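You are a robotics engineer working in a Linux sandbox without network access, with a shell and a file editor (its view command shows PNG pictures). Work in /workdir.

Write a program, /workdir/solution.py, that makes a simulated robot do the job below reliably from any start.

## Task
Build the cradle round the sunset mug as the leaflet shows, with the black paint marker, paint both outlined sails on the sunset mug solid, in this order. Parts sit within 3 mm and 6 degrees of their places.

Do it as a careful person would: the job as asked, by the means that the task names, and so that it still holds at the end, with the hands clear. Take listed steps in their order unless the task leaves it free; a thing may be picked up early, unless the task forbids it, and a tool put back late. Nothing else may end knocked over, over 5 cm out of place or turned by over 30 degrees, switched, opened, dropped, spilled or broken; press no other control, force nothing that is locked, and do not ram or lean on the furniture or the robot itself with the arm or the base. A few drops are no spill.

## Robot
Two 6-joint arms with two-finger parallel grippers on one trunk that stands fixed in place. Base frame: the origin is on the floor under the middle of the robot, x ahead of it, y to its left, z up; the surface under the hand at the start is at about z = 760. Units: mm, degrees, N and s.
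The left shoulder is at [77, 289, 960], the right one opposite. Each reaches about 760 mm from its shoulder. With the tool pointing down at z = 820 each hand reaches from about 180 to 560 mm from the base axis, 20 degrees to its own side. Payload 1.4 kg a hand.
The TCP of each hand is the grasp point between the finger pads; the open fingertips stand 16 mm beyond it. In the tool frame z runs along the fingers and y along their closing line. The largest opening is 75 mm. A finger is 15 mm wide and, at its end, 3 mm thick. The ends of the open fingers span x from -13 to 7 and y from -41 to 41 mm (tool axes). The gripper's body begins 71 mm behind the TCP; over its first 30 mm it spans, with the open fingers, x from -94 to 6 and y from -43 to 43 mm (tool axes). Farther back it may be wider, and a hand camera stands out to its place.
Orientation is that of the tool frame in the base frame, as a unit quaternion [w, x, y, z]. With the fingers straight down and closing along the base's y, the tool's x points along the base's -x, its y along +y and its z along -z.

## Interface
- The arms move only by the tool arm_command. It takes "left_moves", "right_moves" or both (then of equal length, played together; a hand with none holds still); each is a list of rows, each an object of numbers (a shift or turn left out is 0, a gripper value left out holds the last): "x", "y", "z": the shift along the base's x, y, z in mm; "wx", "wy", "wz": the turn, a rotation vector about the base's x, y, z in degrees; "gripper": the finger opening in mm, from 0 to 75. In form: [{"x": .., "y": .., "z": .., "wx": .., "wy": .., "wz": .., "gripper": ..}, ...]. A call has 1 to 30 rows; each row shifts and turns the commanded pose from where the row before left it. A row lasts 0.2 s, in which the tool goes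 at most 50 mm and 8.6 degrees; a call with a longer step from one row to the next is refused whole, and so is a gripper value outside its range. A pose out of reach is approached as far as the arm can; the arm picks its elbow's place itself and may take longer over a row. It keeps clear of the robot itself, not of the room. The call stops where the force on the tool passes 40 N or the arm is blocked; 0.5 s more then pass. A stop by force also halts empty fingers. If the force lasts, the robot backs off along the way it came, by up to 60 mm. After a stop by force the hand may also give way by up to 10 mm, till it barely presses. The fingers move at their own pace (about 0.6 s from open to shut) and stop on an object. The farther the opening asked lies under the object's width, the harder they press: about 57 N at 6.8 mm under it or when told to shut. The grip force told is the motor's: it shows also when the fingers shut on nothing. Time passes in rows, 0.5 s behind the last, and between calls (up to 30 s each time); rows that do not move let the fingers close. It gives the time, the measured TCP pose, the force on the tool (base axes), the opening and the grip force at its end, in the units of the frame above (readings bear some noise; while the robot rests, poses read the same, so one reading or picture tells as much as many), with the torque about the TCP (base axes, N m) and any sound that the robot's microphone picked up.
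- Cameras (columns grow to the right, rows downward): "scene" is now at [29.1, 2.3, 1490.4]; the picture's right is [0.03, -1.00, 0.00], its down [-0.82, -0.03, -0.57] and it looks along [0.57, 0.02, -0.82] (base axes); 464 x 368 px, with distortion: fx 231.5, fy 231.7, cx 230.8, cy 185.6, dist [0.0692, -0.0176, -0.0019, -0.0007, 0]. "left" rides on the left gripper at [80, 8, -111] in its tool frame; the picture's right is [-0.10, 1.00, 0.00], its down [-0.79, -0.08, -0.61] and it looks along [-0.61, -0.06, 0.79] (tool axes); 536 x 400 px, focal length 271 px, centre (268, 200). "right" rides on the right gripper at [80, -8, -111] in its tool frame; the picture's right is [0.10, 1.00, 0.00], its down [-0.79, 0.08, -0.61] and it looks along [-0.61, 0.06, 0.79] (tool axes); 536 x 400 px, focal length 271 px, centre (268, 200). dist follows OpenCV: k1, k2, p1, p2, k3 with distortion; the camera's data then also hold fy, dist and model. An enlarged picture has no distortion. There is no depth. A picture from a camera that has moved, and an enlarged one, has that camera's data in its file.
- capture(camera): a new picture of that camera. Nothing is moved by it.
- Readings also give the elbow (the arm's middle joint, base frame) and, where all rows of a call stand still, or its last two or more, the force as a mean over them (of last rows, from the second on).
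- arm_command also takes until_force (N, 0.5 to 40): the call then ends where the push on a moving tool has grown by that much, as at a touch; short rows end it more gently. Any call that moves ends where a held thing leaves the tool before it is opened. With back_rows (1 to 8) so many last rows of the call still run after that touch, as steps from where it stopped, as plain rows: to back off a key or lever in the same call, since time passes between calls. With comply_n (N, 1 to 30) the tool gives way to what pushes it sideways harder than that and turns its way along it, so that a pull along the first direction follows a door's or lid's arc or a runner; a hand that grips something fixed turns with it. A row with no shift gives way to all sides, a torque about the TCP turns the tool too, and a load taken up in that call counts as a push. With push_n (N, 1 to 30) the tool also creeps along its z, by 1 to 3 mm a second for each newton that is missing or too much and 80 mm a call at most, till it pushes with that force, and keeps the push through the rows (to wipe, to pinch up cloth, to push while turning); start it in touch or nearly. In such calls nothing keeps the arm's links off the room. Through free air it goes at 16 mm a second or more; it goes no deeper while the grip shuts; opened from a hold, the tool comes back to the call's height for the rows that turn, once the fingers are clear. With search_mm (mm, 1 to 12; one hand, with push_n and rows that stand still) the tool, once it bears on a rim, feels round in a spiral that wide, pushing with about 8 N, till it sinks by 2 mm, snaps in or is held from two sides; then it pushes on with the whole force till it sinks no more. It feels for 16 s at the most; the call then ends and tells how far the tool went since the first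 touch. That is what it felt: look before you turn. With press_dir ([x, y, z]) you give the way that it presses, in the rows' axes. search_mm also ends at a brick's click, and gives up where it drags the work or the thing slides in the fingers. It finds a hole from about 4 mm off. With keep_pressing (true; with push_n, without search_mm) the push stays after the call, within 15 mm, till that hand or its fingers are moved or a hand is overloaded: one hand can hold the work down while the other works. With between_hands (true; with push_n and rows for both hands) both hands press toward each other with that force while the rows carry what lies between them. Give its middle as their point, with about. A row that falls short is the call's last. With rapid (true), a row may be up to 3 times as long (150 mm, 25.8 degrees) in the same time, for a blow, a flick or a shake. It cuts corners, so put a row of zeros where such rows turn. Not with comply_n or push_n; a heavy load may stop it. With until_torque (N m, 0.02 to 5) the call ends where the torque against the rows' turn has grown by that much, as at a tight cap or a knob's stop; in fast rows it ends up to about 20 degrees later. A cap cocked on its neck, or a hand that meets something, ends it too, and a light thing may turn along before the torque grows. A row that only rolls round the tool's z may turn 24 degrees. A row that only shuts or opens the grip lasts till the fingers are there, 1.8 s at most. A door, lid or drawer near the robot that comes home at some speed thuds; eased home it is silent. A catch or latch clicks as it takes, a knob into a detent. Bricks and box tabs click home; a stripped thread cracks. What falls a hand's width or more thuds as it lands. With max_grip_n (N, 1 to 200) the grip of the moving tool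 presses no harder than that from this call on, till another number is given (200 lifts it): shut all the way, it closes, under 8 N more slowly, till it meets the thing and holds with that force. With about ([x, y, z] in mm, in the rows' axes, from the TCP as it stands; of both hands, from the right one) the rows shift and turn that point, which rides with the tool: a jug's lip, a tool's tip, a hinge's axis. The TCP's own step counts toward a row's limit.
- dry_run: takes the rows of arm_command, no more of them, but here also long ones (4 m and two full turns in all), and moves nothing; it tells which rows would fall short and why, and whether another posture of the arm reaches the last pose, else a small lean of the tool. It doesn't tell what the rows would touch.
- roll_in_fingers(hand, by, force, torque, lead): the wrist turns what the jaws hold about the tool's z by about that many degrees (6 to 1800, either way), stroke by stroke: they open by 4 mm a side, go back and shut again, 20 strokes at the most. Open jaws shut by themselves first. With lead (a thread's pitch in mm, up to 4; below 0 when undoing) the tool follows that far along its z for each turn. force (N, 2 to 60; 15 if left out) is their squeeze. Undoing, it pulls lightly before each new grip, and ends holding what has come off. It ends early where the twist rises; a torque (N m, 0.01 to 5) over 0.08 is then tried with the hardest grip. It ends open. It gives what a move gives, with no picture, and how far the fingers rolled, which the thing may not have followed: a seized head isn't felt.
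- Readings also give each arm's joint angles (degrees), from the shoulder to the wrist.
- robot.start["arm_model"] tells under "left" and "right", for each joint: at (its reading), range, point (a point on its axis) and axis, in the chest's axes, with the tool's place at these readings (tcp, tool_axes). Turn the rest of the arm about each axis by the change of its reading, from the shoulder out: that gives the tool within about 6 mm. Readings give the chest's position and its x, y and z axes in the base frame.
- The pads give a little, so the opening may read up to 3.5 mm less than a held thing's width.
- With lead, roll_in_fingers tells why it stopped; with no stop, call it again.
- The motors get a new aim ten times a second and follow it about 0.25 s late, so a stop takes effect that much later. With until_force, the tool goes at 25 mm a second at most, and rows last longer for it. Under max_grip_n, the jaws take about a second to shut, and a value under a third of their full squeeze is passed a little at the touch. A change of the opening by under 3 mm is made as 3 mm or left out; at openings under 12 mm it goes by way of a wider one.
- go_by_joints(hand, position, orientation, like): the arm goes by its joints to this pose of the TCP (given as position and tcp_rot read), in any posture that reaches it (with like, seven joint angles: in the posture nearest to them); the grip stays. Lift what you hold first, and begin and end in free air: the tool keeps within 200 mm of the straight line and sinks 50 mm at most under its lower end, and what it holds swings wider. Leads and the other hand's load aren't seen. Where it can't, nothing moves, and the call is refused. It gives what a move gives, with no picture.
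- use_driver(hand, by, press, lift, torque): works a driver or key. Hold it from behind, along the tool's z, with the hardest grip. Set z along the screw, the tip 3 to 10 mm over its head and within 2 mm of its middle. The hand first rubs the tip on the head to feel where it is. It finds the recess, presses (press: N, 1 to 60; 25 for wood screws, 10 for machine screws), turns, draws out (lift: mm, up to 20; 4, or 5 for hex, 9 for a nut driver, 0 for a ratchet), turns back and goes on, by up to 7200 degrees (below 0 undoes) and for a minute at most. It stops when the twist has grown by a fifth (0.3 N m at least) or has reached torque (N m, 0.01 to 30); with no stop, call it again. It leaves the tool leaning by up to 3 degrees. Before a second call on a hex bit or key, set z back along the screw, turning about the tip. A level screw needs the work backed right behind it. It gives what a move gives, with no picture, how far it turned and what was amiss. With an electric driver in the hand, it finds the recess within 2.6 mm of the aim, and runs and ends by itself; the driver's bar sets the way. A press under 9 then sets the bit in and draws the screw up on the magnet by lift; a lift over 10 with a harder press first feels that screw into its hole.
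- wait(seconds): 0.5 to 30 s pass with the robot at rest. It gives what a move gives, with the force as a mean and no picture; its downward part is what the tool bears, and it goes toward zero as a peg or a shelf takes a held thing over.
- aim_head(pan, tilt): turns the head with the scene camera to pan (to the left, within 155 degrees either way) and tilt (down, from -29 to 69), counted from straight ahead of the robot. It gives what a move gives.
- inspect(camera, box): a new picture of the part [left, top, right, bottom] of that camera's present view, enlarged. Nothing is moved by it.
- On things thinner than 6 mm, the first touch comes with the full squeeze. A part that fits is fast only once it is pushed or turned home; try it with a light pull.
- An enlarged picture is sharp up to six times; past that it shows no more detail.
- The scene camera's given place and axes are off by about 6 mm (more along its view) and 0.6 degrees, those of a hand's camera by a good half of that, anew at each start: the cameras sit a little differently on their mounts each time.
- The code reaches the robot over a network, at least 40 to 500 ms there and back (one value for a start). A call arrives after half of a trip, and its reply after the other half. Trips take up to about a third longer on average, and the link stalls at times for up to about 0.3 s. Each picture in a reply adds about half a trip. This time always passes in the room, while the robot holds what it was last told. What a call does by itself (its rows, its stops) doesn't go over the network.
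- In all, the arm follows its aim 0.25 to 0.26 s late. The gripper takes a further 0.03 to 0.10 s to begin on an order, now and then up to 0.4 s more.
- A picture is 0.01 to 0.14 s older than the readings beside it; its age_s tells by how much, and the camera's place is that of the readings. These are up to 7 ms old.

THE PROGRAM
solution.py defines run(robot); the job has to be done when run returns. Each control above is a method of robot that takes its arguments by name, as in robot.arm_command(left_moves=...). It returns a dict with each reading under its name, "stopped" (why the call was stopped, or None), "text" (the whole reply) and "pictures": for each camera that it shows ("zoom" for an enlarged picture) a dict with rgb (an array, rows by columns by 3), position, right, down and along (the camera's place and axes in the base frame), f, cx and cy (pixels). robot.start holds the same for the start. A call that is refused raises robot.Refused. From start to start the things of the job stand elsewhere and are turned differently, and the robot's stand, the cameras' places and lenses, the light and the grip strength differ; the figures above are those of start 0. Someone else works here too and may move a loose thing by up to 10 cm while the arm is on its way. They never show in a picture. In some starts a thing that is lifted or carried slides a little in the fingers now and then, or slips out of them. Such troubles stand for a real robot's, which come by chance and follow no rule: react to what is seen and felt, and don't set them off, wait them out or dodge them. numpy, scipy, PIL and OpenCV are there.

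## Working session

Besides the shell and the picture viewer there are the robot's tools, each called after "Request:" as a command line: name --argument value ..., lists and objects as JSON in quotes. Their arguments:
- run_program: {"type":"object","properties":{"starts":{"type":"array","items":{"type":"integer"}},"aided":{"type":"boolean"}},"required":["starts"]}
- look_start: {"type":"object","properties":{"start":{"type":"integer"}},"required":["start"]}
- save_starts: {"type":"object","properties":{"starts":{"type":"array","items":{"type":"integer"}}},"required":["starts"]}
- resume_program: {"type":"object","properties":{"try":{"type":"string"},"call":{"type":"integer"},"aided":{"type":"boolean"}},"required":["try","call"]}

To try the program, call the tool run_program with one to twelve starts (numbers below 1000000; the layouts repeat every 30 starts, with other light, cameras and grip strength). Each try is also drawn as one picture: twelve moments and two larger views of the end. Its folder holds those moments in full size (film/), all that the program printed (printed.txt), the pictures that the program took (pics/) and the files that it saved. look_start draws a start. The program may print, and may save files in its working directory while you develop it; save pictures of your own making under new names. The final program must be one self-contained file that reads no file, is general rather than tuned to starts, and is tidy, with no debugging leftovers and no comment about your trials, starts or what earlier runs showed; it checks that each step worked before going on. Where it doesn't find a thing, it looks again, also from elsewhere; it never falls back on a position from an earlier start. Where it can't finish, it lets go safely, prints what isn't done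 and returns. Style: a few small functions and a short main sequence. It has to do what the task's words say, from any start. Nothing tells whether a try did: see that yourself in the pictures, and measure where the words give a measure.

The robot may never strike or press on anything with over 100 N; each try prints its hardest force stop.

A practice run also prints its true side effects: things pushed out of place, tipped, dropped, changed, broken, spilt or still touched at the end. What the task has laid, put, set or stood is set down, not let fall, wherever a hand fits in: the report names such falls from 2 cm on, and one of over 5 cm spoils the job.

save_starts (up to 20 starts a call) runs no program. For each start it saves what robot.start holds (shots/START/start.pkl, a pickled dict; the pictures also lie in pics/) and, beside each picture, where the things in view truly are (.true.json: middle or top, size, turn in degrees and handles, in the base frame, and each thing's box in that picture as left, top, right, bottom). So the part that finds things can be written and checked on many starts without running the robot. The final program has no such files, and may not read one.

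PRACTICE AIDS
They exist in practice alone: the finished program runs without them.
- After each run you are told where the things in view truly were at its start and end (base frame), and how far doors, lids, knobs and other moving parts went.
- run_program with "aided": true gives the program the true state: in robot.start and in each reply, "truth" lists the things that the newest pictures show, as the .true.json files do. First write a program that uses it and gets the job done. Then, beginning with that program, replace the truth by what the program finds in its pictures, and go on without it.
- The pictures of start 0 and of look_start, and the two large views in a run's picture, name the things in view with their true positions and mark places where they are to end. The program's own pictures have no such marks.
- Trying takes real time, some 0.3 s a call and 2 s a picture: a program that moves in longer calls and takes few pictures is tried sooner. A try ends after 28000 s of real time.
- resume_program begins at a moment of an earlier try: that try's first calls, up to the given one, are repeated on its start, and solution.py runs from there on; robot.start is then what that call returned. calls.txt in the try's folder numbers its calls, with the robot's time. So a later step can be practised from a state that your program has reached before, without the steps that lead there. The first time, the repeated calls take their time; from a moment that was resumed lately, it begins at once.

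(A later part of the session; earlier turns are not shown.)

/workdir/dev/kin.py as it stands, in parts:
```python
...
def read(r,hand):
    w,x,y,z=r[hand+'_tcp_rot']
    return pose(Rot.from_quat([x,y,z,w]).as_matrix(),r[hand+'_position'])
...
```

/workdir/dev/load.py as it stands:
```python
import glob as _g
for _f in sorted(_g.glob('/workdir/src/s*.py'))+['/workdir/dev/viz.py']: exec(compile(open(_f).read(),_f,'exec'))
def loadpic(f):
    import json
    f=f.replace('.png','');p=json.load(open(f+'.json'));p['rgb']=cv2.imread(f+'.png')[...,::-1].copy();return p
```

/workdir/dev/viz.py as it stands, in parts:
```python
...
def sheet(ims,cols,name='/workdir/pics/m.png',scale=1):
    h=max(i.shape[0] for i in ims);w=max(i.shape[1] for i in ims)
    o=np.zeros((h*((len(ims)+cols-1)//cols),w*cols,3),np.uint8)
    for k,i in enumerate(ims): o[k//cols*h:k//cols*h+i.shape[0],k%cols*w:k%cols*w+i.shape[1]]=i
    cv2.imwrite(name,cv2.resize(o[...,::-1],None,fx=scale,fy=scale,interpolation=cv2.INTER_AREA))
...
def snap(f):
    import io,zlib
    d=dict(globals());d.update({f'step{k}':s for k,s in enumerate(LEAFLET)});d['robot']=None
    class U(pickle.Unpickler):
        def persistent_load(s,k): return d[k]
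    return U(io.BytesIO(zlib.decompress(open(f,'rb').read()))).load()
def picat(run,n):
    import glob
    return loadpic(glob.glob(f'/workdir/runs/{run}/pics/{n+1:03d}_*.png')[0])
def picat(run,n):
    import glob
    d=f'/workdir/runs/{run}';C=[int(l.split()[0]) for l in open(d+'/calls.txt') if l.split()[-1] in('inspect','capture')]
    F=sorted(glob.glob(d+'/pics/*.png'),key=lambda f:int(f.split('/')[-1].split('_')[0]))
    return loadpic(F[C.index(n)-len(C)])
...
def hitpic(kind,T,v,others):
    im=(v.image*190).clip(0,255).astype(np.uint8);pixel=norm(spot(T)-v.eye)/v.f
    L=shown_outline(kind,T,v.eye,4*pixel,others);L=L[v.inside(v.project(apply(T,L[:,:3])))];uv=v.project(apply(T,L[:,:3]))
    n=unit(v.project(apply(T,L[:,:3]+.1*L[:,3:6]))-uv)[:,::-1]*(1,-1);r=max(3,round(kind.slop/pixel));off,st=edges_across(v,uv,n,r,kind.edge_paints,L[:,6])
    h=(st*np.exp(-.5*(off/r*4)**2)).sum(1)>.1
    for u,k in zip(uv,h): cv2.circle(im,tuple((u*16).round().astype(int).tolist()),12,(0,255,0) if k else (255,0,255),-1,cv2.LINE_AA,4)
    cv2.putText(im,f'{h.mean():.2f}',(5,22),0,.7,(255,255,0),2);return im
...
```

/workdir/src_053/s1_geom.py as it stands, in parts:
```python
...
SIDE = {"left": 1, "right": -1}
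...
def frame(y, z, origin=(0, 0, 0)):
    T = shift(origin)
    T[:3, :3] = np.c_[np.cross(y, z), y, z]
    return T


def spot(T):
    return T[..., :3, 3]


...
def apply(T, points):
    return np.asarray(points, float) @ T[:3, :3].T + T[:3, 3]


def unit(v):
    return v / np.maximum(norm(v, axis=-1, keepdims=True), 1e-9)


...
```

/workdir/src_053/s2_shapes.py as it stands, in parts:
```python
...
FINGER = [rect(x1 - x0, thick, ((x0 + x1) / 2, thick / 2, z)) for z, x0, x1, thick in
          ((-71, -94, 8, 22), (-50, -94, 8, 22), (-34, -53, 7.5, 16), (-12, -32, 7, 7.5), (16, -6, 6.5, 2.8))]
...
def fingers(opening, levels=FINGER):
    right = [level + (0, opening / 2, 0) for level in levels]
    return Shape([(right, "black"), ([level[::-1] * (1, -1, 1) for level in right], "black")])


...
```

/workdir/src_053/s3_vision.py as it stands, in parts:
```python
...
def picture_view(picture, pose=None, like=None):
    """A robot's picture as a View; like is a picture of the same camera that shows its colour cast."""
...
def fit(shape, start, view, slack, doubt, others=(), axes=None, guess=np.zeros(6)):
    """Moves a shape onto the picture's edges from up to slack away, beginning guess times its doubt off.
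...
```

```bash
cd /workdir/dev; cat hook.py; cat viz.py; cat t70.py; ls ../runs/053_start200/pics | head -20; sed -n 88,96p ../runs/053_start200/calls.txt | cut -c1-400
```

```text
# ================================================================ DEV HOOKS
import pickle, io, base64, zlib, traceback, time as _time
np.set_printoptions(precision=1, suppress=True, linewidth=200)
_G = globals()
class _Abort(BaseException): pass
class _Dev: calls = 0; clock = 0; n = 0; setbacks = 0; arms = []; bench = None; truth = None; pic = None; depth = 0
def LOG(*a):
    with open('log.txt', 'a') as f:
        f.write(f"{_Dev.calls} {_Dev.clock:.0f}s " + ' '.join(' '.join((f'{x:.2f}' if isinstance(x, (float, np.floating)) else str(x)).split()).replace('[ ', '[') for x in a) + '\n')
class _Proxy:
    def __init__(s, r): s._r = r; s.start = r.start; s.Refused = r.Refused
    def __getattr__(s, name):
        def call(**k):
            _Dev.calls += 1
            r = getattr(s._r, name)(**k)
            _Dev.clock = r.get('clock', _Dev.clock); _Dev.truth = r.get('truth') or _Dev.truth; _Dev.last = r
            if r.get('stopped'): LOG('STOPPED', r['stopped'])
            if name == 'arm_command':
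                extra = [l for l in r['text'].split('\n') if not l.startswith(('left_', 'right_', 'clock', 'chest', 'head')) and l.strip()]
                if extra and not r.get('stopped') and any(w in str(extra) for w in ('short', 'reach', 'clear')): LOG('TEXT', extra)
            if 'sound' in r.get('text', '').lower() or r.get('sound'): LOG('SOUND', [l for l in r['text'].split('\n') if 'sound' in l.lower()])
            if _Dev.clock > DEV.get('until', 1e9): raise _Abort('time')
            return r
        return call
def _draw(view, things, others=(), cols=((0, 255, 0), (255, 0, 255), (0, 255, 255))):
    im = (view.image * 190).clip(0, 255).astype(np.uint8).copy()
    for k, t in enumerate(things):
        P = shown_outline(t.kind, t.pose, view.eye, 6 * norm(apply(t.pose, t.kind.corners.mean(0)) - view.eye) / view.f, others)[:, :3]
        for u in view.project(apply(t.pose, P)):
            if abs(u).max() < 5000: cv2.circle(im, tuple((u * 16).round().astype(int).tolist()), 14, cols[min(k, len(cols) - 1)], -1, cv2.LINE_AA, 4)
    return im
def SAVE(im, tag):
    im = np.ascontiguousarray(im[..., ::-1]); cv2.putText(im, f'{_Dev.calls} {tag}', (5, 22), 0, .7, (0, 255, 255), 2)
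    cv2.imwrite(f'v{_Dev.calls:04d}_{tag}.jpg', im, [1, 85])
def _named():
    d = {k: v for k, v in _G.items() if isinstance(v, (Shape, type)) and not k.startswith('_') and (isinstance(v, Shape) or v.__module__ == Shape.__module__)}
    d.update({f'step{k}': s for k, s in enumerate(LEAFLET)}); d['robot'] = _Dev.robot
    return d
def _dumps(x):
    ids = {id(v): k for k, v in _named().items()}
    class P(pickle.Pickler):
        def persistent_id(s, o): return ids.get(id(o))
    f = io.BytesIO(); P(f).dump(x); return f.getvalue()
def _loads(b):
    class U(pickle.Unpickler):
        def persistent_load(s, k): return _named()[k]
    return U(io.BytesIO(b)).load()
def SNAP(tag='', extra=None):
    b = _Dev.bench; v, b.view = b.view, None
    lens = [a.lens for a in _Dev.arms]
    for a in _Dev.arms:
        a.lens = dict(a.lens); a.lens['rgb'] = (np.zeros_like(a.lens['rgb']) + table_colour(a.lens['rgb'], 240) - 1).astype(np.uint8)
    open(f'snap{_Dev.calls:04d}{tag}.pkl', 'wb').write(zlib.compress(_dumps((_Dev.arms, b, _Dev.calls, extra))))
    b.view = v
    for a, l in zip(_Dev.arms, lens): a.lens = l
def _wrap(owner, name, before=None, after=None):
    f = _G[name] if owner is None else getattr(owner, name)
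    def g(*a, **k):
        c = before(*a, **k) if before else None
        r = f(*a, **k)
        if after: after(r, c, *a, **k)
        return r
    _G.__setitem__(name, g) if owner is None else setattr(owner, name, g)
def _nm(t): return t.kind.name.split()[-1]
def _p(T): return gap(T, np.eye(4))
_fit0 = fit
def _fit(shape, T, view, slack, doubt, others=(), *a):
    r = _fit0(shape, T, view, slack, doubt, others, *a); _Dev.fits.append((r[1].mean(), r[0], T, view, others, len(r[1]))); del _Dev.fits[:-70]; return r
_Dev.fits = []; fit = _fit
_refit0 = refit
def refit(arm, bench, thing, *a, **k):
    _Dev.fits = []; T = None
    if DEV.get('snaps'): SNAP('r', (arm, thing, a, k))
    try:
        T = _refit0(arm, bench, thing, *a, **k); return T
    finally:
        if _Dev.fits:
            h, T, T0, view, others, n = max(_Dev.fits, key=lambda f: (f[1] is T, f[0]))
            LOG('   refit', _nm(thing), h, n, gap(T, T0)); SAVE(_draw(view, [Thing(thing.kind, T)], others), _nm(thing))
def _ex(r, c, arm, bench, thing):
    LOG('  examined', _nm(thing), gap(thing.pose, c), 'off', arm.offset, 'zero', arm.zero)
    if bench.in_socket(thing): return
    v = _Dev.view; v.pose = arm.pose @ arm.camera; v.eye = spot(v.pose); SAVE(_draw(v, [thing]), 'ex' + _nm(thing))
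_wrap(None, 'examine', lambda arm, bench, thing: thing.pose, _ex)
_wrap(None, 'grasp', None, lambda r, c, arm, bench, thing, tool, width: LOG('  grasped', arm.opening, gap(arm.pose, thing.pose @ tool)))
_wrap(None, 'seat', None, lambda r, c, arm, bench, thing, step, place: LOG('SEATED', _nm(thing)))
def _sv(r, c, bench):
    LOG('survey lost:', [_nm(t) for t in bench.things if t.lost], 'base', _p(bench.the(BASE).pose)[[0, 1, 5]]); SAVE(_draw(bench.view, bench.but() + bench.clutter, cols=[(0, 255, 0)] * len(bench.but()) + [(255, 0, 255)]), 'map')
_wrap(Bench, 'survey', lambda b: SNAP(), _sv)
def _sb(s, *a):
    LOG('SETBACK', *a); _Dev.setbacks += 1
    if _Dev.setbacks > DEV.get('setbacks', 99): raise _Abort('setbacks ' + str(a))
Setback.__init__ = _sb
_aim0 = aim_at_seat
def aim_at_seat(arm, bench, step):
    return _aim0(arm, bench, step) @ shift(0, 0, DEV.get('mugoff', 0) * (1 if int(arm.robot.start['left_position'][0]) % 2 else -1) * bool(arm.held and step.kind is MUG))
_Dev.rec = []
def _chart(sails, pen, bare=None):
    v = _Dev.zoom; px = np.dstack(np.meshgrid(np.arange(0, 350, .5), np.arange(0, 260, .5)))
    U = (sample(v.image, v.project(apply(pen.mug.pose, on_mug(px)))) * 190).clip(0, 255).astype(np.uint8)
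    if bare is None:
        cv2.imwrite('chart0.png', U[..., ::-1]); SAVE(_draw(_Dev.view, [Thing(MUG, _Dev.rec[-1]['seen']), Thing(MARKER, _Dev.rec[-1]['marker'])]), 'pen')
    big = lambda m: cv2.findContours(cv2.resize(np.uint8(m), None, fx=2, fy=2), cv2.RETR_LIST, 1)[0]
    for m in sails.masks: cv2.drawContours(U, big(cv2.dilate(m, disc(1))), -1, (255, 0, 255), 1)
    if bare is not None: cv2.drawContours(U, big(bare), -1, (0, 255, 0), 1)
    SAVE(U, 'chart'); pickle.dump(_Dev.rec, open('rec.pkl', 'wb'))
_run0 = run
def run(robot):
    robot = _Dev.robot = _Proxy(robot)
    if DEV.get('state'):
        arms, bench, _Dev.calls, _ = _loads(zlib.decompress(base64.b64decode(DEV['state'])))
        Arm.__init__ = lambda s, r, side: s.__dict__.update({'misses': [], **arms[side == 'right'].__dict__})
        b0 = Bench.__init__
        Bench.__init__ = lambda s, r: (b0(s, r), s.__dict__.update(bench.__dict__))[0]
    _wrap(Arm, '__init__', None, lambda r, c, s, *a: _Dev.arms.append(s)); _wrap(Bench, '__init__', None, lambda r, c, s, *a: setattr(_Dev, 'bench', s))
    try: _G.get('experiment', _run0)(robot)
    except _Abort as e: print('ABORT', e)
    except Exception: LOG(traceback.format_exc()[-900:]); print(traceback.format_exc()[-700:])
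    print('clock', _Dev.clock, 'calls', _Dev.calls)
import pickle,time
np.set_printoptions(precision=2,suppress=True,linewidth=200)
def draw(view,things,scale=1,others=(),col=(0,255,0)):
    im=cv2.resize((view.image*190).clip(0,255).astype(np.uint8),None,fx=scale,fy=scale,interpolation=cv2.INTER_CUBIC)
    for t in things:
        P=shown_outline(t.kind,t.pose,view.eye,4/scale*norm(apply(t.pose,t.kind.corners.mean(0))-view.eye)/view.f,[o for o in others if o is not t])[:,:3]
        for u in (view.project(apply(t.pose,P))+.5)*scale-.5:
            if abs(u).max()<5000: cv2.circle(im,tuple((u*16).round().astype(int).tolist()),10,col if hasattr(t.kind,'name') else (255,0,255),-1,cv2.LINE_AA,4)
    return im
def sheet(ims,cols,name='/workdir/pics/m.png',scale=1):
    h=max(i.shape[0] for i in ims);w=max(i.shape[1] for i in ims)
    o=np.zeros((h*((len(ims)+cols-1)//cols),w*cols,3),np.uint8)
    for k,i in enumerate(ims): o[k//cols*h:k//cols*h+i.shape[0],k%cols*w:k%cols*w+i.shape[1]]=i
    cv2.imwrite(name,cv2.resize(o[...,::-1],None,fx=scale,fy=scale,interpolation=cv2.INTER_AREA))
PC=dict(dusky=(90,60,90),pink=(255,170,170),pale=(255,255,170),amber=(230,160,40),brown=(120,60,20),red=(255,0,0),sunset=(255,0,200),blue=(0,80,255),black=(60,60,60),white=(255,255,255))
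def labels(v):
    L=np.dstack([v.paint(p) for p in PC]+[np.full(v.image.shape[:2],.4)]);return np.array(list(PC.values())+[(0,200,0)],np.uint8)[L.argmax(2)]
def snap(f):
    import io,zlib
    d=dict(globals());d.update({f'step{k}':s for k,s in enumerate(LEAFLET)});d['robot']=None
    class U(pickle.Unpickler):
        def persistent_load(s,k): return d[k]
    return U(io.BytesIO(zlib.decompress(open(f,'rb').read()))).load()
def picat(run,n):
    import glob
    return loadpic(glob.glob(f'/workdir/runs/{run}/pics/{n+1:03d}_*.png')[0])
def picat(run,n):
    import glob
    d=f'/workdir/runs/{run}';C=[int(l.split()[0]) for l in open(d+'/calls.txt') if l.split()[-1] in('inspect','capture')]
    F=sorted(glob.glob(d+'/pics/*.png'),key=lambda f:int(f.split('/')[-1].split('_')[0]))
    return loadpic(F[C.index(n)-len(C)])
def case(run,n):
    "the refit whose picture is call n"
    arms,b,c,(arm,thing,a,k)=snap(f'/workdir/runs/{run}/snap{n-1:04d}r.pkl');pic=picat(run,n)
    arm.look=lambda *a:picture_view(pic,arm.pose@arm.camera,arm.lens)
    others=b.but(thing)+arm.hiders()+([Thing(arm.held.kind,arm.pose@arm.held.pose)] if arm.held and arm.held.kind is not thing.kind else [])
    if len(a)==3: a=((4, 1.5, 3, 7, 7, 7) if thing.kind is MUG else a[0],a[2])
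    if len(a)==2 and np.ndim(a[1])==0: a=a[:1]
    return arm,b,thing,a,k,others
def hitpic(kind,T,v,others):
    im=(v.image*190).clip(0,255).astype(np.uint8);pixel=norm(spot(T)-v.eye)/v.f
    L=shown_outline(kind,T,v.eye,4*pixel,others);L=L[v.inside(v.project(apply(T,L[:,:3])))];uv=v.project(apply(T,L[:,:3]))
    n=unit(v.project(apply(T,L[:,:3]+.1*L[:,3:6]))-uv)[:,::-1]*(1,-1);r=max(3,round(kind.slop/pixel));off,st=edges_across(v,uv,n,r,kind.edge_paints,L[:,6])
    h=(st*np.exp(-.5*(off/r*4)**2)).sum(1)>.1
    for u,k in zip(uv,h): cv2.circle(im,tuple((u*16).round().astype(int).tolist()),12,(0,255,0) if k else (255,0,255),-1,cv2.LINE_AA,4)
    cv2.putText(im,f'{h.mean():.2f}',(5,22),0,.7,(255,255,0),2);return im
def mapat(run,n):
    c=[int(l.split()[0]) for l in open(f'/workdir/runs/{run}/log.txt') if ' survey ' in l and int(l.split()[0])<=n][-1]
    return table_map([picture_view(picat(run,k)) for k in range(c-5,c+1)])
def specs(args):
    for a in args:
        if ':' in a:
            r,ns=a.split(':');r=r.split('/')
            for n in ns.split(','): yield f'{int(r[0]):03d}_start{r[1]}',int(n)
def excase(name):
    f,png,pose,ff,c,p=pickle.load(open(f'/workdir/dev/cases/{name}','rb'))
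    arms,b,_,(arm,t)=snap(f);b.view=View(cv2.imdecode(png,1)/150,pose,ff,c)
    return arm,b,t,picture_view(p,arm.pose@arm.camera,arm.lens)
import sys
exec(open('load.py').read())
ims=[]
for run,n in specs(sys.argv[1:]):
    im=picat(run,n)['rgb'];im=cv2.resize(im,None,fx=400/max(im.shape[:2]),fy=400/max(im.shape[:2]),interpolation=cv2.INTER_AREA)
    cv2.putText(im,str(n),(5,20),0,.6,(255,0,255),2);ims.append(im)
sheet(ims,4)
000_left.json
000_left.png
000_right.json
000_right.png
000_scene.json
000_scene.png
005_scene.json
005_scene.png
006_zoom.json
006_zoom.png
007_zoom.json
007_zoom.png
008_zoom.json
008_zoom.png
009_zoom.json
009_zoom.png
010_zoom.json
010_zoom.png
011_zoom.json
011_zoom.png
88 199.1 s arm_command
89 203.4 s arm_command
90 203.7 s inspect
91 208.3 s arm_command
92 209.6 s arm_command
93 210.7 s arm_command
94 212.0 s arm_command
95 214.9 s arm_command
96 218.6 s arm_command
```

```bash
cd /workdir/dev; cat ../runs/053_start200/pics/000_right.json; echo; cat > t80.py <<'E'
exec(open('load.py').read())
import glob
# nominal camera in tool
for d in sorted(glob.glob('/workdir/runs/04[4-8]_*')+glob.glob('/workdir/runs/05[23]_*')):
    f=sorted(glob.glob(d+'/snap000*.pkl'))
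    if not f: continue
    try: arms,b,_,_=snap(f[0])
    except Exception as e: print(d,'ERR',e);continue
    out=[]
    for a in arms:
        s=SIDE[a.side]
        nom=frame(unit(np.cross(unit(np.array([-.61,-.06*s,.79])),[-.1*s,1,0])),unit(np.array([-.61,-.06*s,.79])),(80,8*s,-111))
        # where is the tip (0,0,16) in camera frame
        out.append(apply(inv(a.camera),[0,0,16]))
        out.append(spot(a.camera))
    print(d[-12:],*out)
E
python t80.py
```

```text
{"position": [217.6, -265.1, 1124.7], "right": [-0.0956, 0.9954, 0.0077], "down": [0.7904, 0.0713, 0.6084], "along": [0.605, 0.0643, -0.7936], "f": 270.6, "cx": 268.0, "cy": 200.0, "age_s": 0.024}
/044_start60 [ -2.57 -13.03 145.77] [  78.36   10.46 -107.19] [  1.57 -16.54 148.7 ] [  77.51   -9.12 -111.66]
/044_start64 [  0.69 -13.91 137.56] [  72.78    6.47 -101.37] [ -1.27 -16.47 146.25] [  76.01   -6.18 -109.88]
/044_start65 [  0.98 -15.24 155.87] [  83.16    7.36 -116.51] [  0.79 -13.68 137.56] [  72.97   -7.87 -101.15]
/044_start67 [  0.56 -12.93 146.76] [  79.56    7.23 -107.79] [  0.55 -15.96 144.69] [  75.67   -8.11 -108.09]
/044_start70 [ -3.12 -12.26 150.33] [  81.52   10.99 -110.46] [  0.7  -15.31 145.87] [  76.64   -8.18 -108.8 ]
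/044_start80 [ -0.43 -12.38 152.54] [  82.97    8.65 -112.31] [  1.85 -13.57 148.51] [  79.6    -9.38 -109.77]
/044_start81 [  0.78 -11.81 146.24] [  79.86    6.79 -106.89] [  1.01 -12.43 150.  ] [  81.49   -9.42 -110.2 ]
/044_start86 [ -5.   -11.6  155.38] [  85.17   13.54 -113.86] [  2.84 -11.93 150.  ] [  81.86  -11.12 -109.8 ]
045_start111 [  1.09 -15.78 157.51] [  83.62    7.2  -118.22] [  1.47 -12.27 153.87] [  83.82   -9.69 -113.27]
045_start116 [ -3.45 -14.   147.54] [  78.26   11.5  -109.37] [ -0.64 -14.5  152.01] [  81.1    -7.13 -113.19]
/045_start62 [  0.7  -16.38 154.6 ] [  81.3     7.37 -116.31] [ -2.39 -15.38 145.37] [  76.64   -5.02 -108.4 ]
/045_start66 [ -0.02 -12.45 149.76] [  81.71    7.82 -109.87] [ -1.94 -13.66 143.43] [  77.16   -5.47 -105.58]
/045_start68 [ -2.07 -15.79 145.25] [  76.03    9.8  -108.4 ] [ -0.66 -16.37 155.95] [  82.16   -7.21 -117.37]
/045_start71 [ -1.18 -11.   148.85] [  82.15    9.37 -108.26] [ -2.12 -14.75 148.36] [  79.06   -5.61 -110.3 ]
/045_start72 [ -3.67 -14.95 148.39] [  78.1    11.45 -110.59] [ -0.93 -11.   152.51] [  84.36   -7.54 -111.31]
/045_start74 [ -1.77 -14.25 142.37] [  75.31    9.17 -105.33] [ -2.29 -12.34 144.97] [  78.71   -5.28 -106.27]
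046_start103 [  1.36 -12.73 148.74] [  80.68    6.29 -109.45] [ -2.79 -12.84 150.89] [  82.07   -5.59 -111.18]
046_start109 [  1.42 -10.77 152.3 ] [  84.33    6.97 -111.1 ] [ -3.56 -10.43 147.66] [  82.17   -4.56 -107.1 ]
/046_start72 [ -3.67 -14.95 148.39] [  78.1    11.45 -110.59] [ -0.93 -11.   152.51] [  84.36   -7.54 -111.31]
/046_start75 [ -2.98 -10.06 153.06] [  84.96   11.11 -111.27] [ -1.56 -14.92 150.75] [  80.26   -6.59 -112.32]
/046_start77 [  1.39 -13.87 139.28] [  74.05    6.   -102.63] [ -1.21 -13.61 155.96] [  84.49   -6.97 -115.62]
/046_start78 [  1.4  -13.45 148.16] [  79.87    6.42 -109.35] [ -1.59 -10.92 153.45] [  85.26   -6.57 -111.89]
/046_start82 [  2.8  -13.64 147.81] [  79.51    4.76 -109.28] [  0.2  -11.75 154.88] [  85.36   -8.72 -113.48]
/046_start84 [  1.89 -15.73 143.67] [  75.38    5.54 -107.2 ] [  1.1  -13.82 143.7 ] [  76.46   -8.77 -106.14]
/046_start85 [ -1.5  -12.68 153.58] [  83.18    9.43 -113.39] [  2.28 -12.14 150.88] [  82.04  -10.72 -110.78]
/046_start87 [ -1.86  -9.71 152.13] [  84.87   10.28 -110.22] [ -0.97 -15.18 145.54] [  76.89   -6.32 -108.35]
/046_start88 [ -2.24 -16.23 156.2 ] [  82.08   10.28 -117.51] [ -5.17 -13.61 152.04] [  82.26   -2.9  -112.65]
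/046_start93 [ -0.36 -13.27 150.6 ] [  81.21    8.3  -111.25] [ -0.02 -12.35 142.49] [  76.9    -7.49 -104.36]
048_start103 [  1.36 -12.73 148.74] [  80.68    6.29 -109.45] [ -2.79 -12.84 150.89] [  82.07   -5.59 -111.18]
048_start123 [ -1.79 -13.64 154.48] [  82.87    9.78 -114.73] [  0.17  -7.46 148.51] [  84.22   -8.25 -106.27]
/048_start75 [ -2.98 -10.06 153.06] [  84.96   11.11 -111.27] [ -1.56 -14.92 150.75] [  80.26   -6.59 -112.32]
/048_start77 [  1.39 -13.87 139.28] [  74.05    6.   -102.63] [ -1.21 -13.61 155.96] [  84.49   -6.97 -115.62]
/048_start84 [  1.89 -15.73 143.67] [  75.38    5.54 -107.2 ] [  1.1  -13.82 143.7 ] [  76.46   -8.77 -106.14]
/048_start85 [ -1.5  -12.68 153.58] [  83.18    9.43 -113.39] [  2.28 -12.14 150.88] [  82.04  -10.72 -110.78]
/048_start87 [ -1.86  -9.71 152.13] [  84.87   10.28 -110.22] [ -0.97 -15.18 145.54] [  76.89   -6.32 -108.35]
/048_start92 [ -0.7  -11.54 152.96] [  83.77    8.9  -112.2 ] [  0.98 -13.26 145.64] [  77.93   -8.73 -107.44]
052_start138 [ -1.01 -11.31 151.09] [  82.87    9.31 -110.5 ] [  2.3  -12.21 154.16] [  83.92  -10.55 -113.49]
052_start139 [  0.95 -13.46 148.59] [  80.21    6.88 -109.63] [  0.84 -12.98 146.25] [  78.91   -8.68 -107.52]
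052_start140 [  0.33 -10.09 146.73] [  81.35    7.98 -106.27] [  5.29 -12.42 146.66] [  79.06  -12.96 -107.58]
052_start141 [  3.53 -13.24 154.97] [  84.28    4.31 -114.7 ] [ -1.3  -12.5  151.86] [  82.88   -6.85 -111.69]
052_start142 [ -4.01 -11.78 151.13] [  82.32   12.03 -110.78] [  0.49 -12.69 150.22] [  81.43   -8.46 -110.59]
052_start143 [  2.34 -16.29 153.94] [  81.43    5.19 -115.56] [  0.49 -12.91 146.89] [  79.58   -8.15 -107.86]
052_start144 [  0.6  -11.7  144.45] [  79.11    7.28 -105.21] [ -2.71 -14.28 143.62] [  76.69   -4.76 -106.21]
052_start145 [ -0.22 -14.47 150.64] [  80.39    7.94 -111.97] [ -0.59 -15.36 145.33] [  76.6    -6.89 -108.26]
053_start146 [ -0.38 -13.24 152.14] [  82.26    8.29 -112.39] [ -0.11 -12.96 141.76] [  76.1    -7.7  -104.06]
053_start147 [ -2.44 -13.67 149.25] [  79.82   10.36 -110.45] [ -3.43 -13.47 147.85] [  79.68   -4.21 -109.24]
053_start148 [ -2.56 -14.15 151.41] [  80.98   10.51 -112.31] [ -1.96 -12.66 145.42] [  78.85   -5.71 -106.73]
053_start149 [ -3.09 -10.4  144.23] [  79.26   11.02 -104.48] [  1.16 -12.34 147.22] [  79.76   -8.93 -108.04]
053_start159 [ -0.33 -13.13 150.08] [  80.79    8.15 -110.9 ] [ -1.91 -13.31 155.  ] [  83.86   -6.37 -114.89]
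053_start170 [ -1.39 -14.33 144.65] [  76.91    8.9  -107.03] [ -2.41 -12.76 149.07] [  81.06   -5.36 -109.67]
053_start189 [ -0.89 -14.33 150.69] [  80.4     8.84 -111.95] [ -1.45 -13.45 145.99] [  78.33   -6.46 -107.77]
053_start200 [  1.18 -11.4  153.76] [  84.91    7.1  -112.51] [ -2.29 -14.04 152.66] [  82.22   -5.95 -113.27]
```

```bash
cd /workdir/dev; cat > t81.py <<'E'
exec(open('load.py').read())
import glob,sys
ims=[]
for run in sys.argv[1:]:
    d='/workdir/runs/'+run
    arms,b,_,_=snap(sorted(glob.glob(d+'/snap000*.pkl'))[0]);a=arms[1]
    p=loadpic(d+'/pics/000_right.png');v=picture_view(p,a.camera)
    F=fingers(75.5,FINGER[3:])
    ims.append(cv2.resize(hitpic(F,np.eye(4),v,[])[140:300,150:390],None,fx=3,fy=3,interpolation=cv2.INTER_CUBIC))
    for f in sorted(glob.glob(d+'/snap*e.pkl')):
        n=int(f[-9:-5]);A,b,_,(arm,t)=snap(f)
        if arm.side!='right':continue
        v=picture_view(picat(run,n),a.camera,a.lens)
        T,h=fit(fingers(arm.opening+.5,FINGER[3:]),np.eye(4),v,6,(3,3,3,.1,.1,.1))
        print(run,n,arm.opening,len(h),round(h.mean(),2),apply(inv(a.camera)@T,[0,0,16]))
sheet(ims,2)
E
python t81.py 053_start200 053_start170 053_start159 053_start146
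```

```text
053_start200 17 75.1 175 0.76 [ -4.82 -12.74 142.32]
053_start200 20 75.1 110 0.95 [ -4.82 -12.88 142.72]
053_start200 47 75.1 188 0.73 [ -4.82 -12.78 142.36]
053_start200 67 74.9 214 0.67 [ -4.8  -12.64 141.91]
053_start200 87 75.1 198 0.59 [ -4.86 -12.72 142.29]
053_start200 105 75.1 197 0.59 [ -4.84 -12.74 142.31]
053_start200 125 75.1 213 0.71 [ -4.83 -12.73 142.2 ]
053_start200 143 74.5 206 0.71 [ -4.84 -12.65 141.7 ]
053_start200 162 75.1 206 0.63 [ -4.83 -12.72 142.21]
053_start200 180 75.1 202 0.62 [ -4.84 -12.76 142.34]
053_start200 199 75.1 202 0.66 [ -4.83 -12.75 142.29]
053_start200 219 75.1 198 0.65 [ -4.83 -12.74 142.31]
053_start200 238 74.5 198 0.68 [ -4.81 -12.65 141.81]
053_start200 263 74.7 209 0.63 [ -4.82 -12.69 142.04]
053_start200 282 75.1 203 0.65 [ -4.86 -12.72 142.24]
053_start200 304 74.5 92 0.75 [ -4.84 -12.85 142.32]
053_start200 371 74.9 132 0.92 [ -4.82 -12.89 142.47]
053_start200 406 75.1 42 0.57 [ -5.5   -7.74 146.87]
053_start200 440 74.7 85 0.94 [ -4.8  -12.86 142.46]
053_start200 537 75.1 44 0.68 [ -5.34  -9.13 145.72]
053_start200 578 75.1 138 0.69 [ -4.83 -13.04 142.6 ]
053_start200 645 75.1 135 0.96 [ -4.83 -12.88 142.61]
053_start200 710 75.1 50 0.2 [ -2.55 -13.66 152.76]
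053_start200 757 74.9 162 0.69 [ -4.84 -12.82 142.56]
053_start170 17 75.1 200 0.72 [ -2.19 -13.15 150.17]
053_start170 20 75.1 115 0.89 [ -2.12 -13.5  150.81]
053_start170 47 75.1 205 0.67 [ -2.22 -13.14 150.11]
053_start170 67 74.7 199 0.71 [ -2.21 -13.07 149.84]
053_start170 88 74.7 208 0.59 [ -2.19 -13.12 149.95]
053_start170 109 74.7 216 0.69 [ -2.21 -13.06 149.74]
053_start170 134 74.7 191 0.72 [ -2.13 -13.26 150.21]
053_start170 197 74.7 200 0.82 [ -2.15 -13.13 149.77]
053_start170 228 75.1 120 0.62 [ -2.02 -13.57 150.42]
053_start170 258 74.7 89 0.89 [ -2.14 -13.35 150.55]
053_start170 325 75.1 120 0.55 [ -1.99 -13.55 150.46]
053_start170 364 74.7 125 0.57 [ -2.04 -13.39 150.36]
053_start170 430 75.1 257 0.73 [ -2.15 -13.12 150.13]
053_start170 493 75.1 124 0.94 [ -2.09 -13.36 150.63]
053_start170 538 75.1 178 0.67 [ -2.18 -13.22 150.37]
053_start159 18 74.9 209 0.54 [ -1.86 -13.46 155.94]
053_start159 22 74.9 122 0.92 [ -1.8  -13.62 156.32]
053_start159 50 74.6 206 0.53 [ -1.85 -13.41 155.8 ]
053_start159 71 74.9 203 0.58 [ -1.85 -13.47 156.  ]
053_start159 92 74.9 209 0.58 [ -1.85 -13.44 155.91]
053_start159 146 74.6 212 0.66 [ -1.82 -13.49 156.11]
053_start159 210 74.9 195 0.69 [ -1.83 -13.54 156.21]
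053_start159 247 74.9 127 0.71 [ -1.77 -13.62 156.46]
053_start159 281 74.9 97 0.94 [ -1.84 -13.55 156.27]
053_start159 330 74.6 128 0.84 [ -1.76 -13.64 156.53]
053_start159 368 74.9 121 0.9 [ -1.77 -13.65 156.5 ]
053_start159 431 74.9 210 0.82 [ -1.81 -13.52 156.08]
053_start159 490 74.9 135 0.94 [ -1.77 -13.58 156.32]
053_start159 537 74.9 177 0.64 [ -1.87 -13.51 156.34]
053_start146 17 75.0 214 0.69 [  0.04 -13.12 142.35]
053_start146 20 75.0 115 0.91 [  0.06 -13.25 142.72]
053_start146 48 75.0 218 0.69 [  0.04 -13.03 142.22]
053_start146 69 75.0 241 0.64 [  0.   -12.97 142.24]
053_start146 90 75.0 234 0.66 [  0.04 -13.   142.05]
053_start146 114 74.8 179 0.83 [  0.09 -13.28 142.96]
053_start146 148 75.0 114 0.61 [  0.11 -13.21 142.76]
053_start146 184 75.0 97 0.59 [  0.14 -13.33 142.89]
053_start146 218 74.8 104 0.94 [  0.02 -13.27 142.96]
053_start146 272 75.0 110 0.61 [  0.12 -13.2  142.73]
053_start146 311 75.0 109 0.59 [  0.13 -13.28 142.73]
053_start146 372 75.0 211 0.82 [  0.06 -13.12 142.43]
053_start146 435 74.5 126 0.87 [  0.1  -13.21 142.71]
053_start146 489 75.0 174 0.59 [  0.01 -13.15 142.65]
```

View /workdir/pics/m.png

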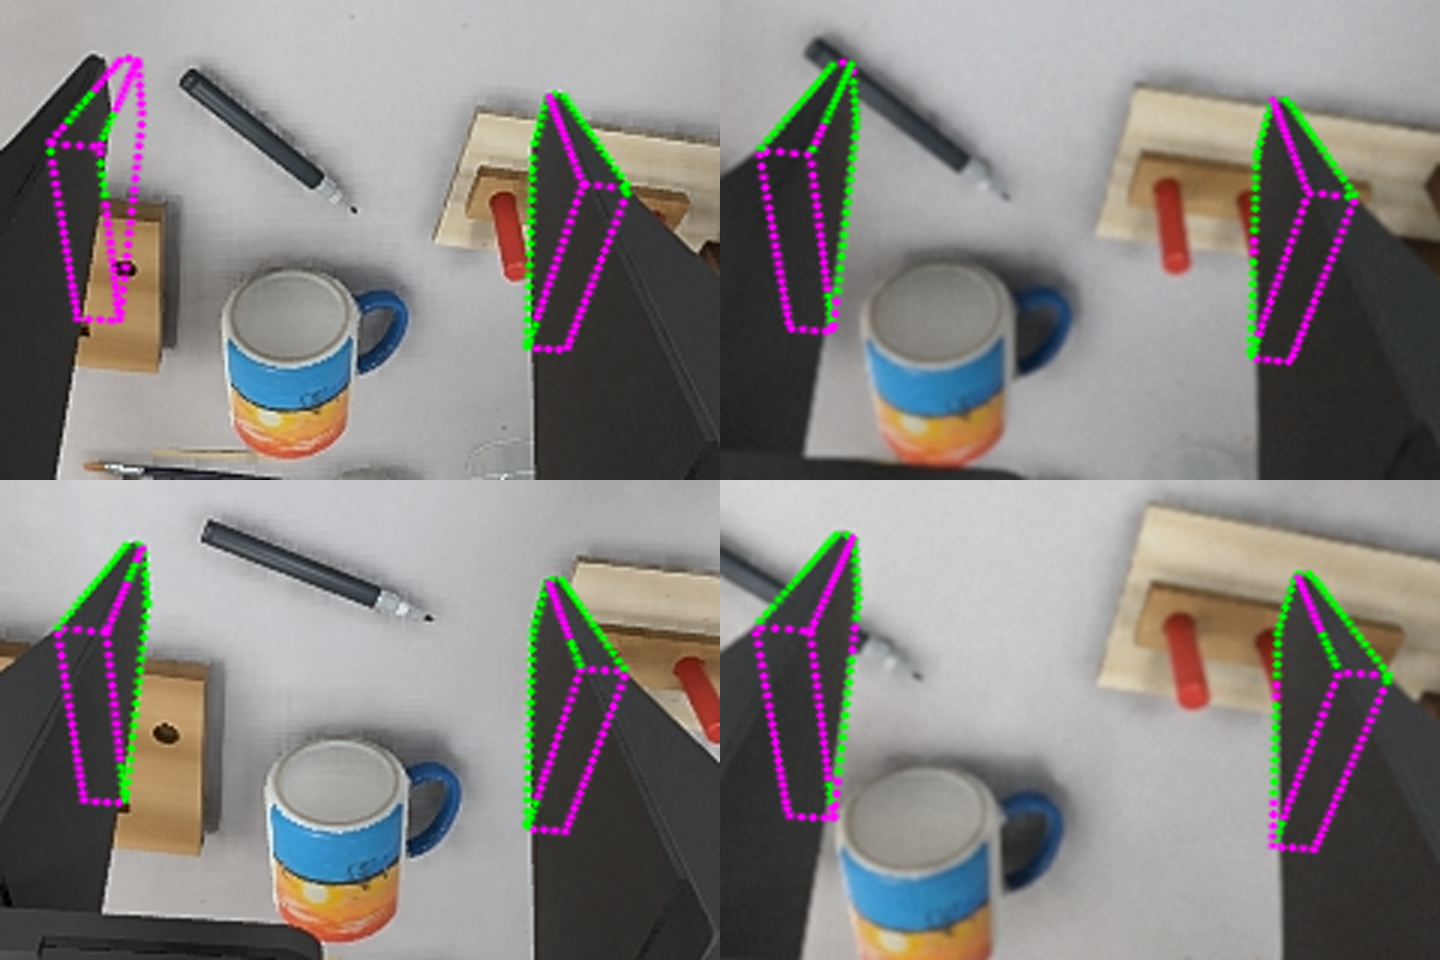

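Request:
save_starts --starts '[600,601,602,603,604,605,606,607,608,609,610,611,612,613,614,615,616,617,618,619]'

```text
shots/600: start.pkl, pics/000_scene.true.json, pics/000_right.true.json, pics/000_left.true.json
shots/601: start.pkl, pics/000_scene.true.json, pics/000_right.true.json, pics/000_left.true.json
shots/602: start.pkl, pics/000_scene.true.json, pics/000_right.true.json, pics/000_left.true.json
shots/603: start.pkl, pics/000_scene.true.json, pics/000_right.true.json, pics/000_left.true.json
shots/604: start.pkl, pics/000_scene.true.json, pics/000_right.true.json, pics/000_left.true.json
shots/605: start.pkl, pics/000_scene.true.json, pics/000_right.true.json, pics/000_left.true.json
shots/606: start.pkl, pics/000_scene.true.json, pics/000_right.true.json, pics/000_left.true.json
shots/607: start.pkl, pics/000_scene.true.json, pics/000_right.true.json, pics/000_left.true.json
shots/608: start.pkl, pics/000_scene.true.json, pics/000_right.true.json, pics/000_left.true.json
shots/609: start.pkl, pics/000_scene.true.json, pics/000_right.true.json, pics/000_left.true.json
shots/610: start.pkl, pics/000_scene.true.json, pics/000_right.true.json, pics/000_left.true.json
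shots/611: start.pkl, pics/000_scene.true.json, pics/000_right.true.json, pics/000_left.true.json
shots/612: start.pkl, pics/000_scene.true.json, pics/000_right.true.json, pics/000_left.true.json
shots/613: start.pkl, pics/000_scene.true.json, pics/000_right.true.json, pics/000_left.true.json
shots/614: start.pkl, pics/000_scene.true.json, pics/000_right.true.json, pics/000_left.true.json
shots/615: start.pkl, pics/000_scene.true.json, pics/000_right.true.json, pics/000_left.true.json
shots/616: start.pkl, pics/000_scene.true.json, pics/000_right.true.json, pics/000_left.true.json
shots/617: start.pkl, pics/000_scene.true.json, pics/000_right.true.json, pics/000_left.true.json
shots/618: start.pkl, pics/000_scene.true.json, pics/000_right.true.json, pics/000_left.true.json
shots/619: start.pkl, pics/000_scene.true.json, pics/000_right.true.json, pics/000_left.true.json
```

```bash
cd /workdir/dev; ls ../shots | tr '\n' ' '; python t67.py '053*'
```

```text
0 1 10 11 12 13 14 15 16 17 18 19 2 20 21 22 23 24 25 26 27 28 29 3 4 5 6 600 601 602 603 604 605 606 607 608 609 610 611 612 613 614 615 616 617 618 619 7 8 9 053_start146 area 115 cover [0.96 0.94] spill mm2 >0,.5,1,1.5,2 [32.   7.   0.4  0.   0. ] max 1.3
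053_start147 area 115 cover [0.98 0.97] spill mm2 >0,.5,1,1.5,2 [33.2  7.1  1.4  0.2  0. ] max 1.7
053_start148 area 115 cover [0.96 0.94] spill mm2 >0,.5,1,1.5,2 [50.6 17.2  2.   0.   0. ] max 1.3
053_start149 area 115 cover [0.97 0.88] spill mm2 >0,.5,1,1.5,2 [45.  16.1  2.   0.   0. ] max 1.3
053_start159 area 115 cover [0.95 0.98] spill mm2 >0,.5,1,1.5,2 [56.2 22.3  4.2  1.2  0.6] max 2.6
053_start170 area 115 cover [0.95 0.99] spill mm2 >0,.5,1,1.5,2 [36.3  7.9  0.5  0.   0. ] max 1.3
053_start189 area 115 cover [0.96 0.95] spill mm2 >0,.5,1,1.5,2 [46.7 15.3  1.7  0.   0. ] max 1.3
053_start200 area 115 cover [0.94 0.96] spill mm2 >0,.5,1,1.5,2 [48.9 17.6  1.6  0.   0. ] max 1.3
```

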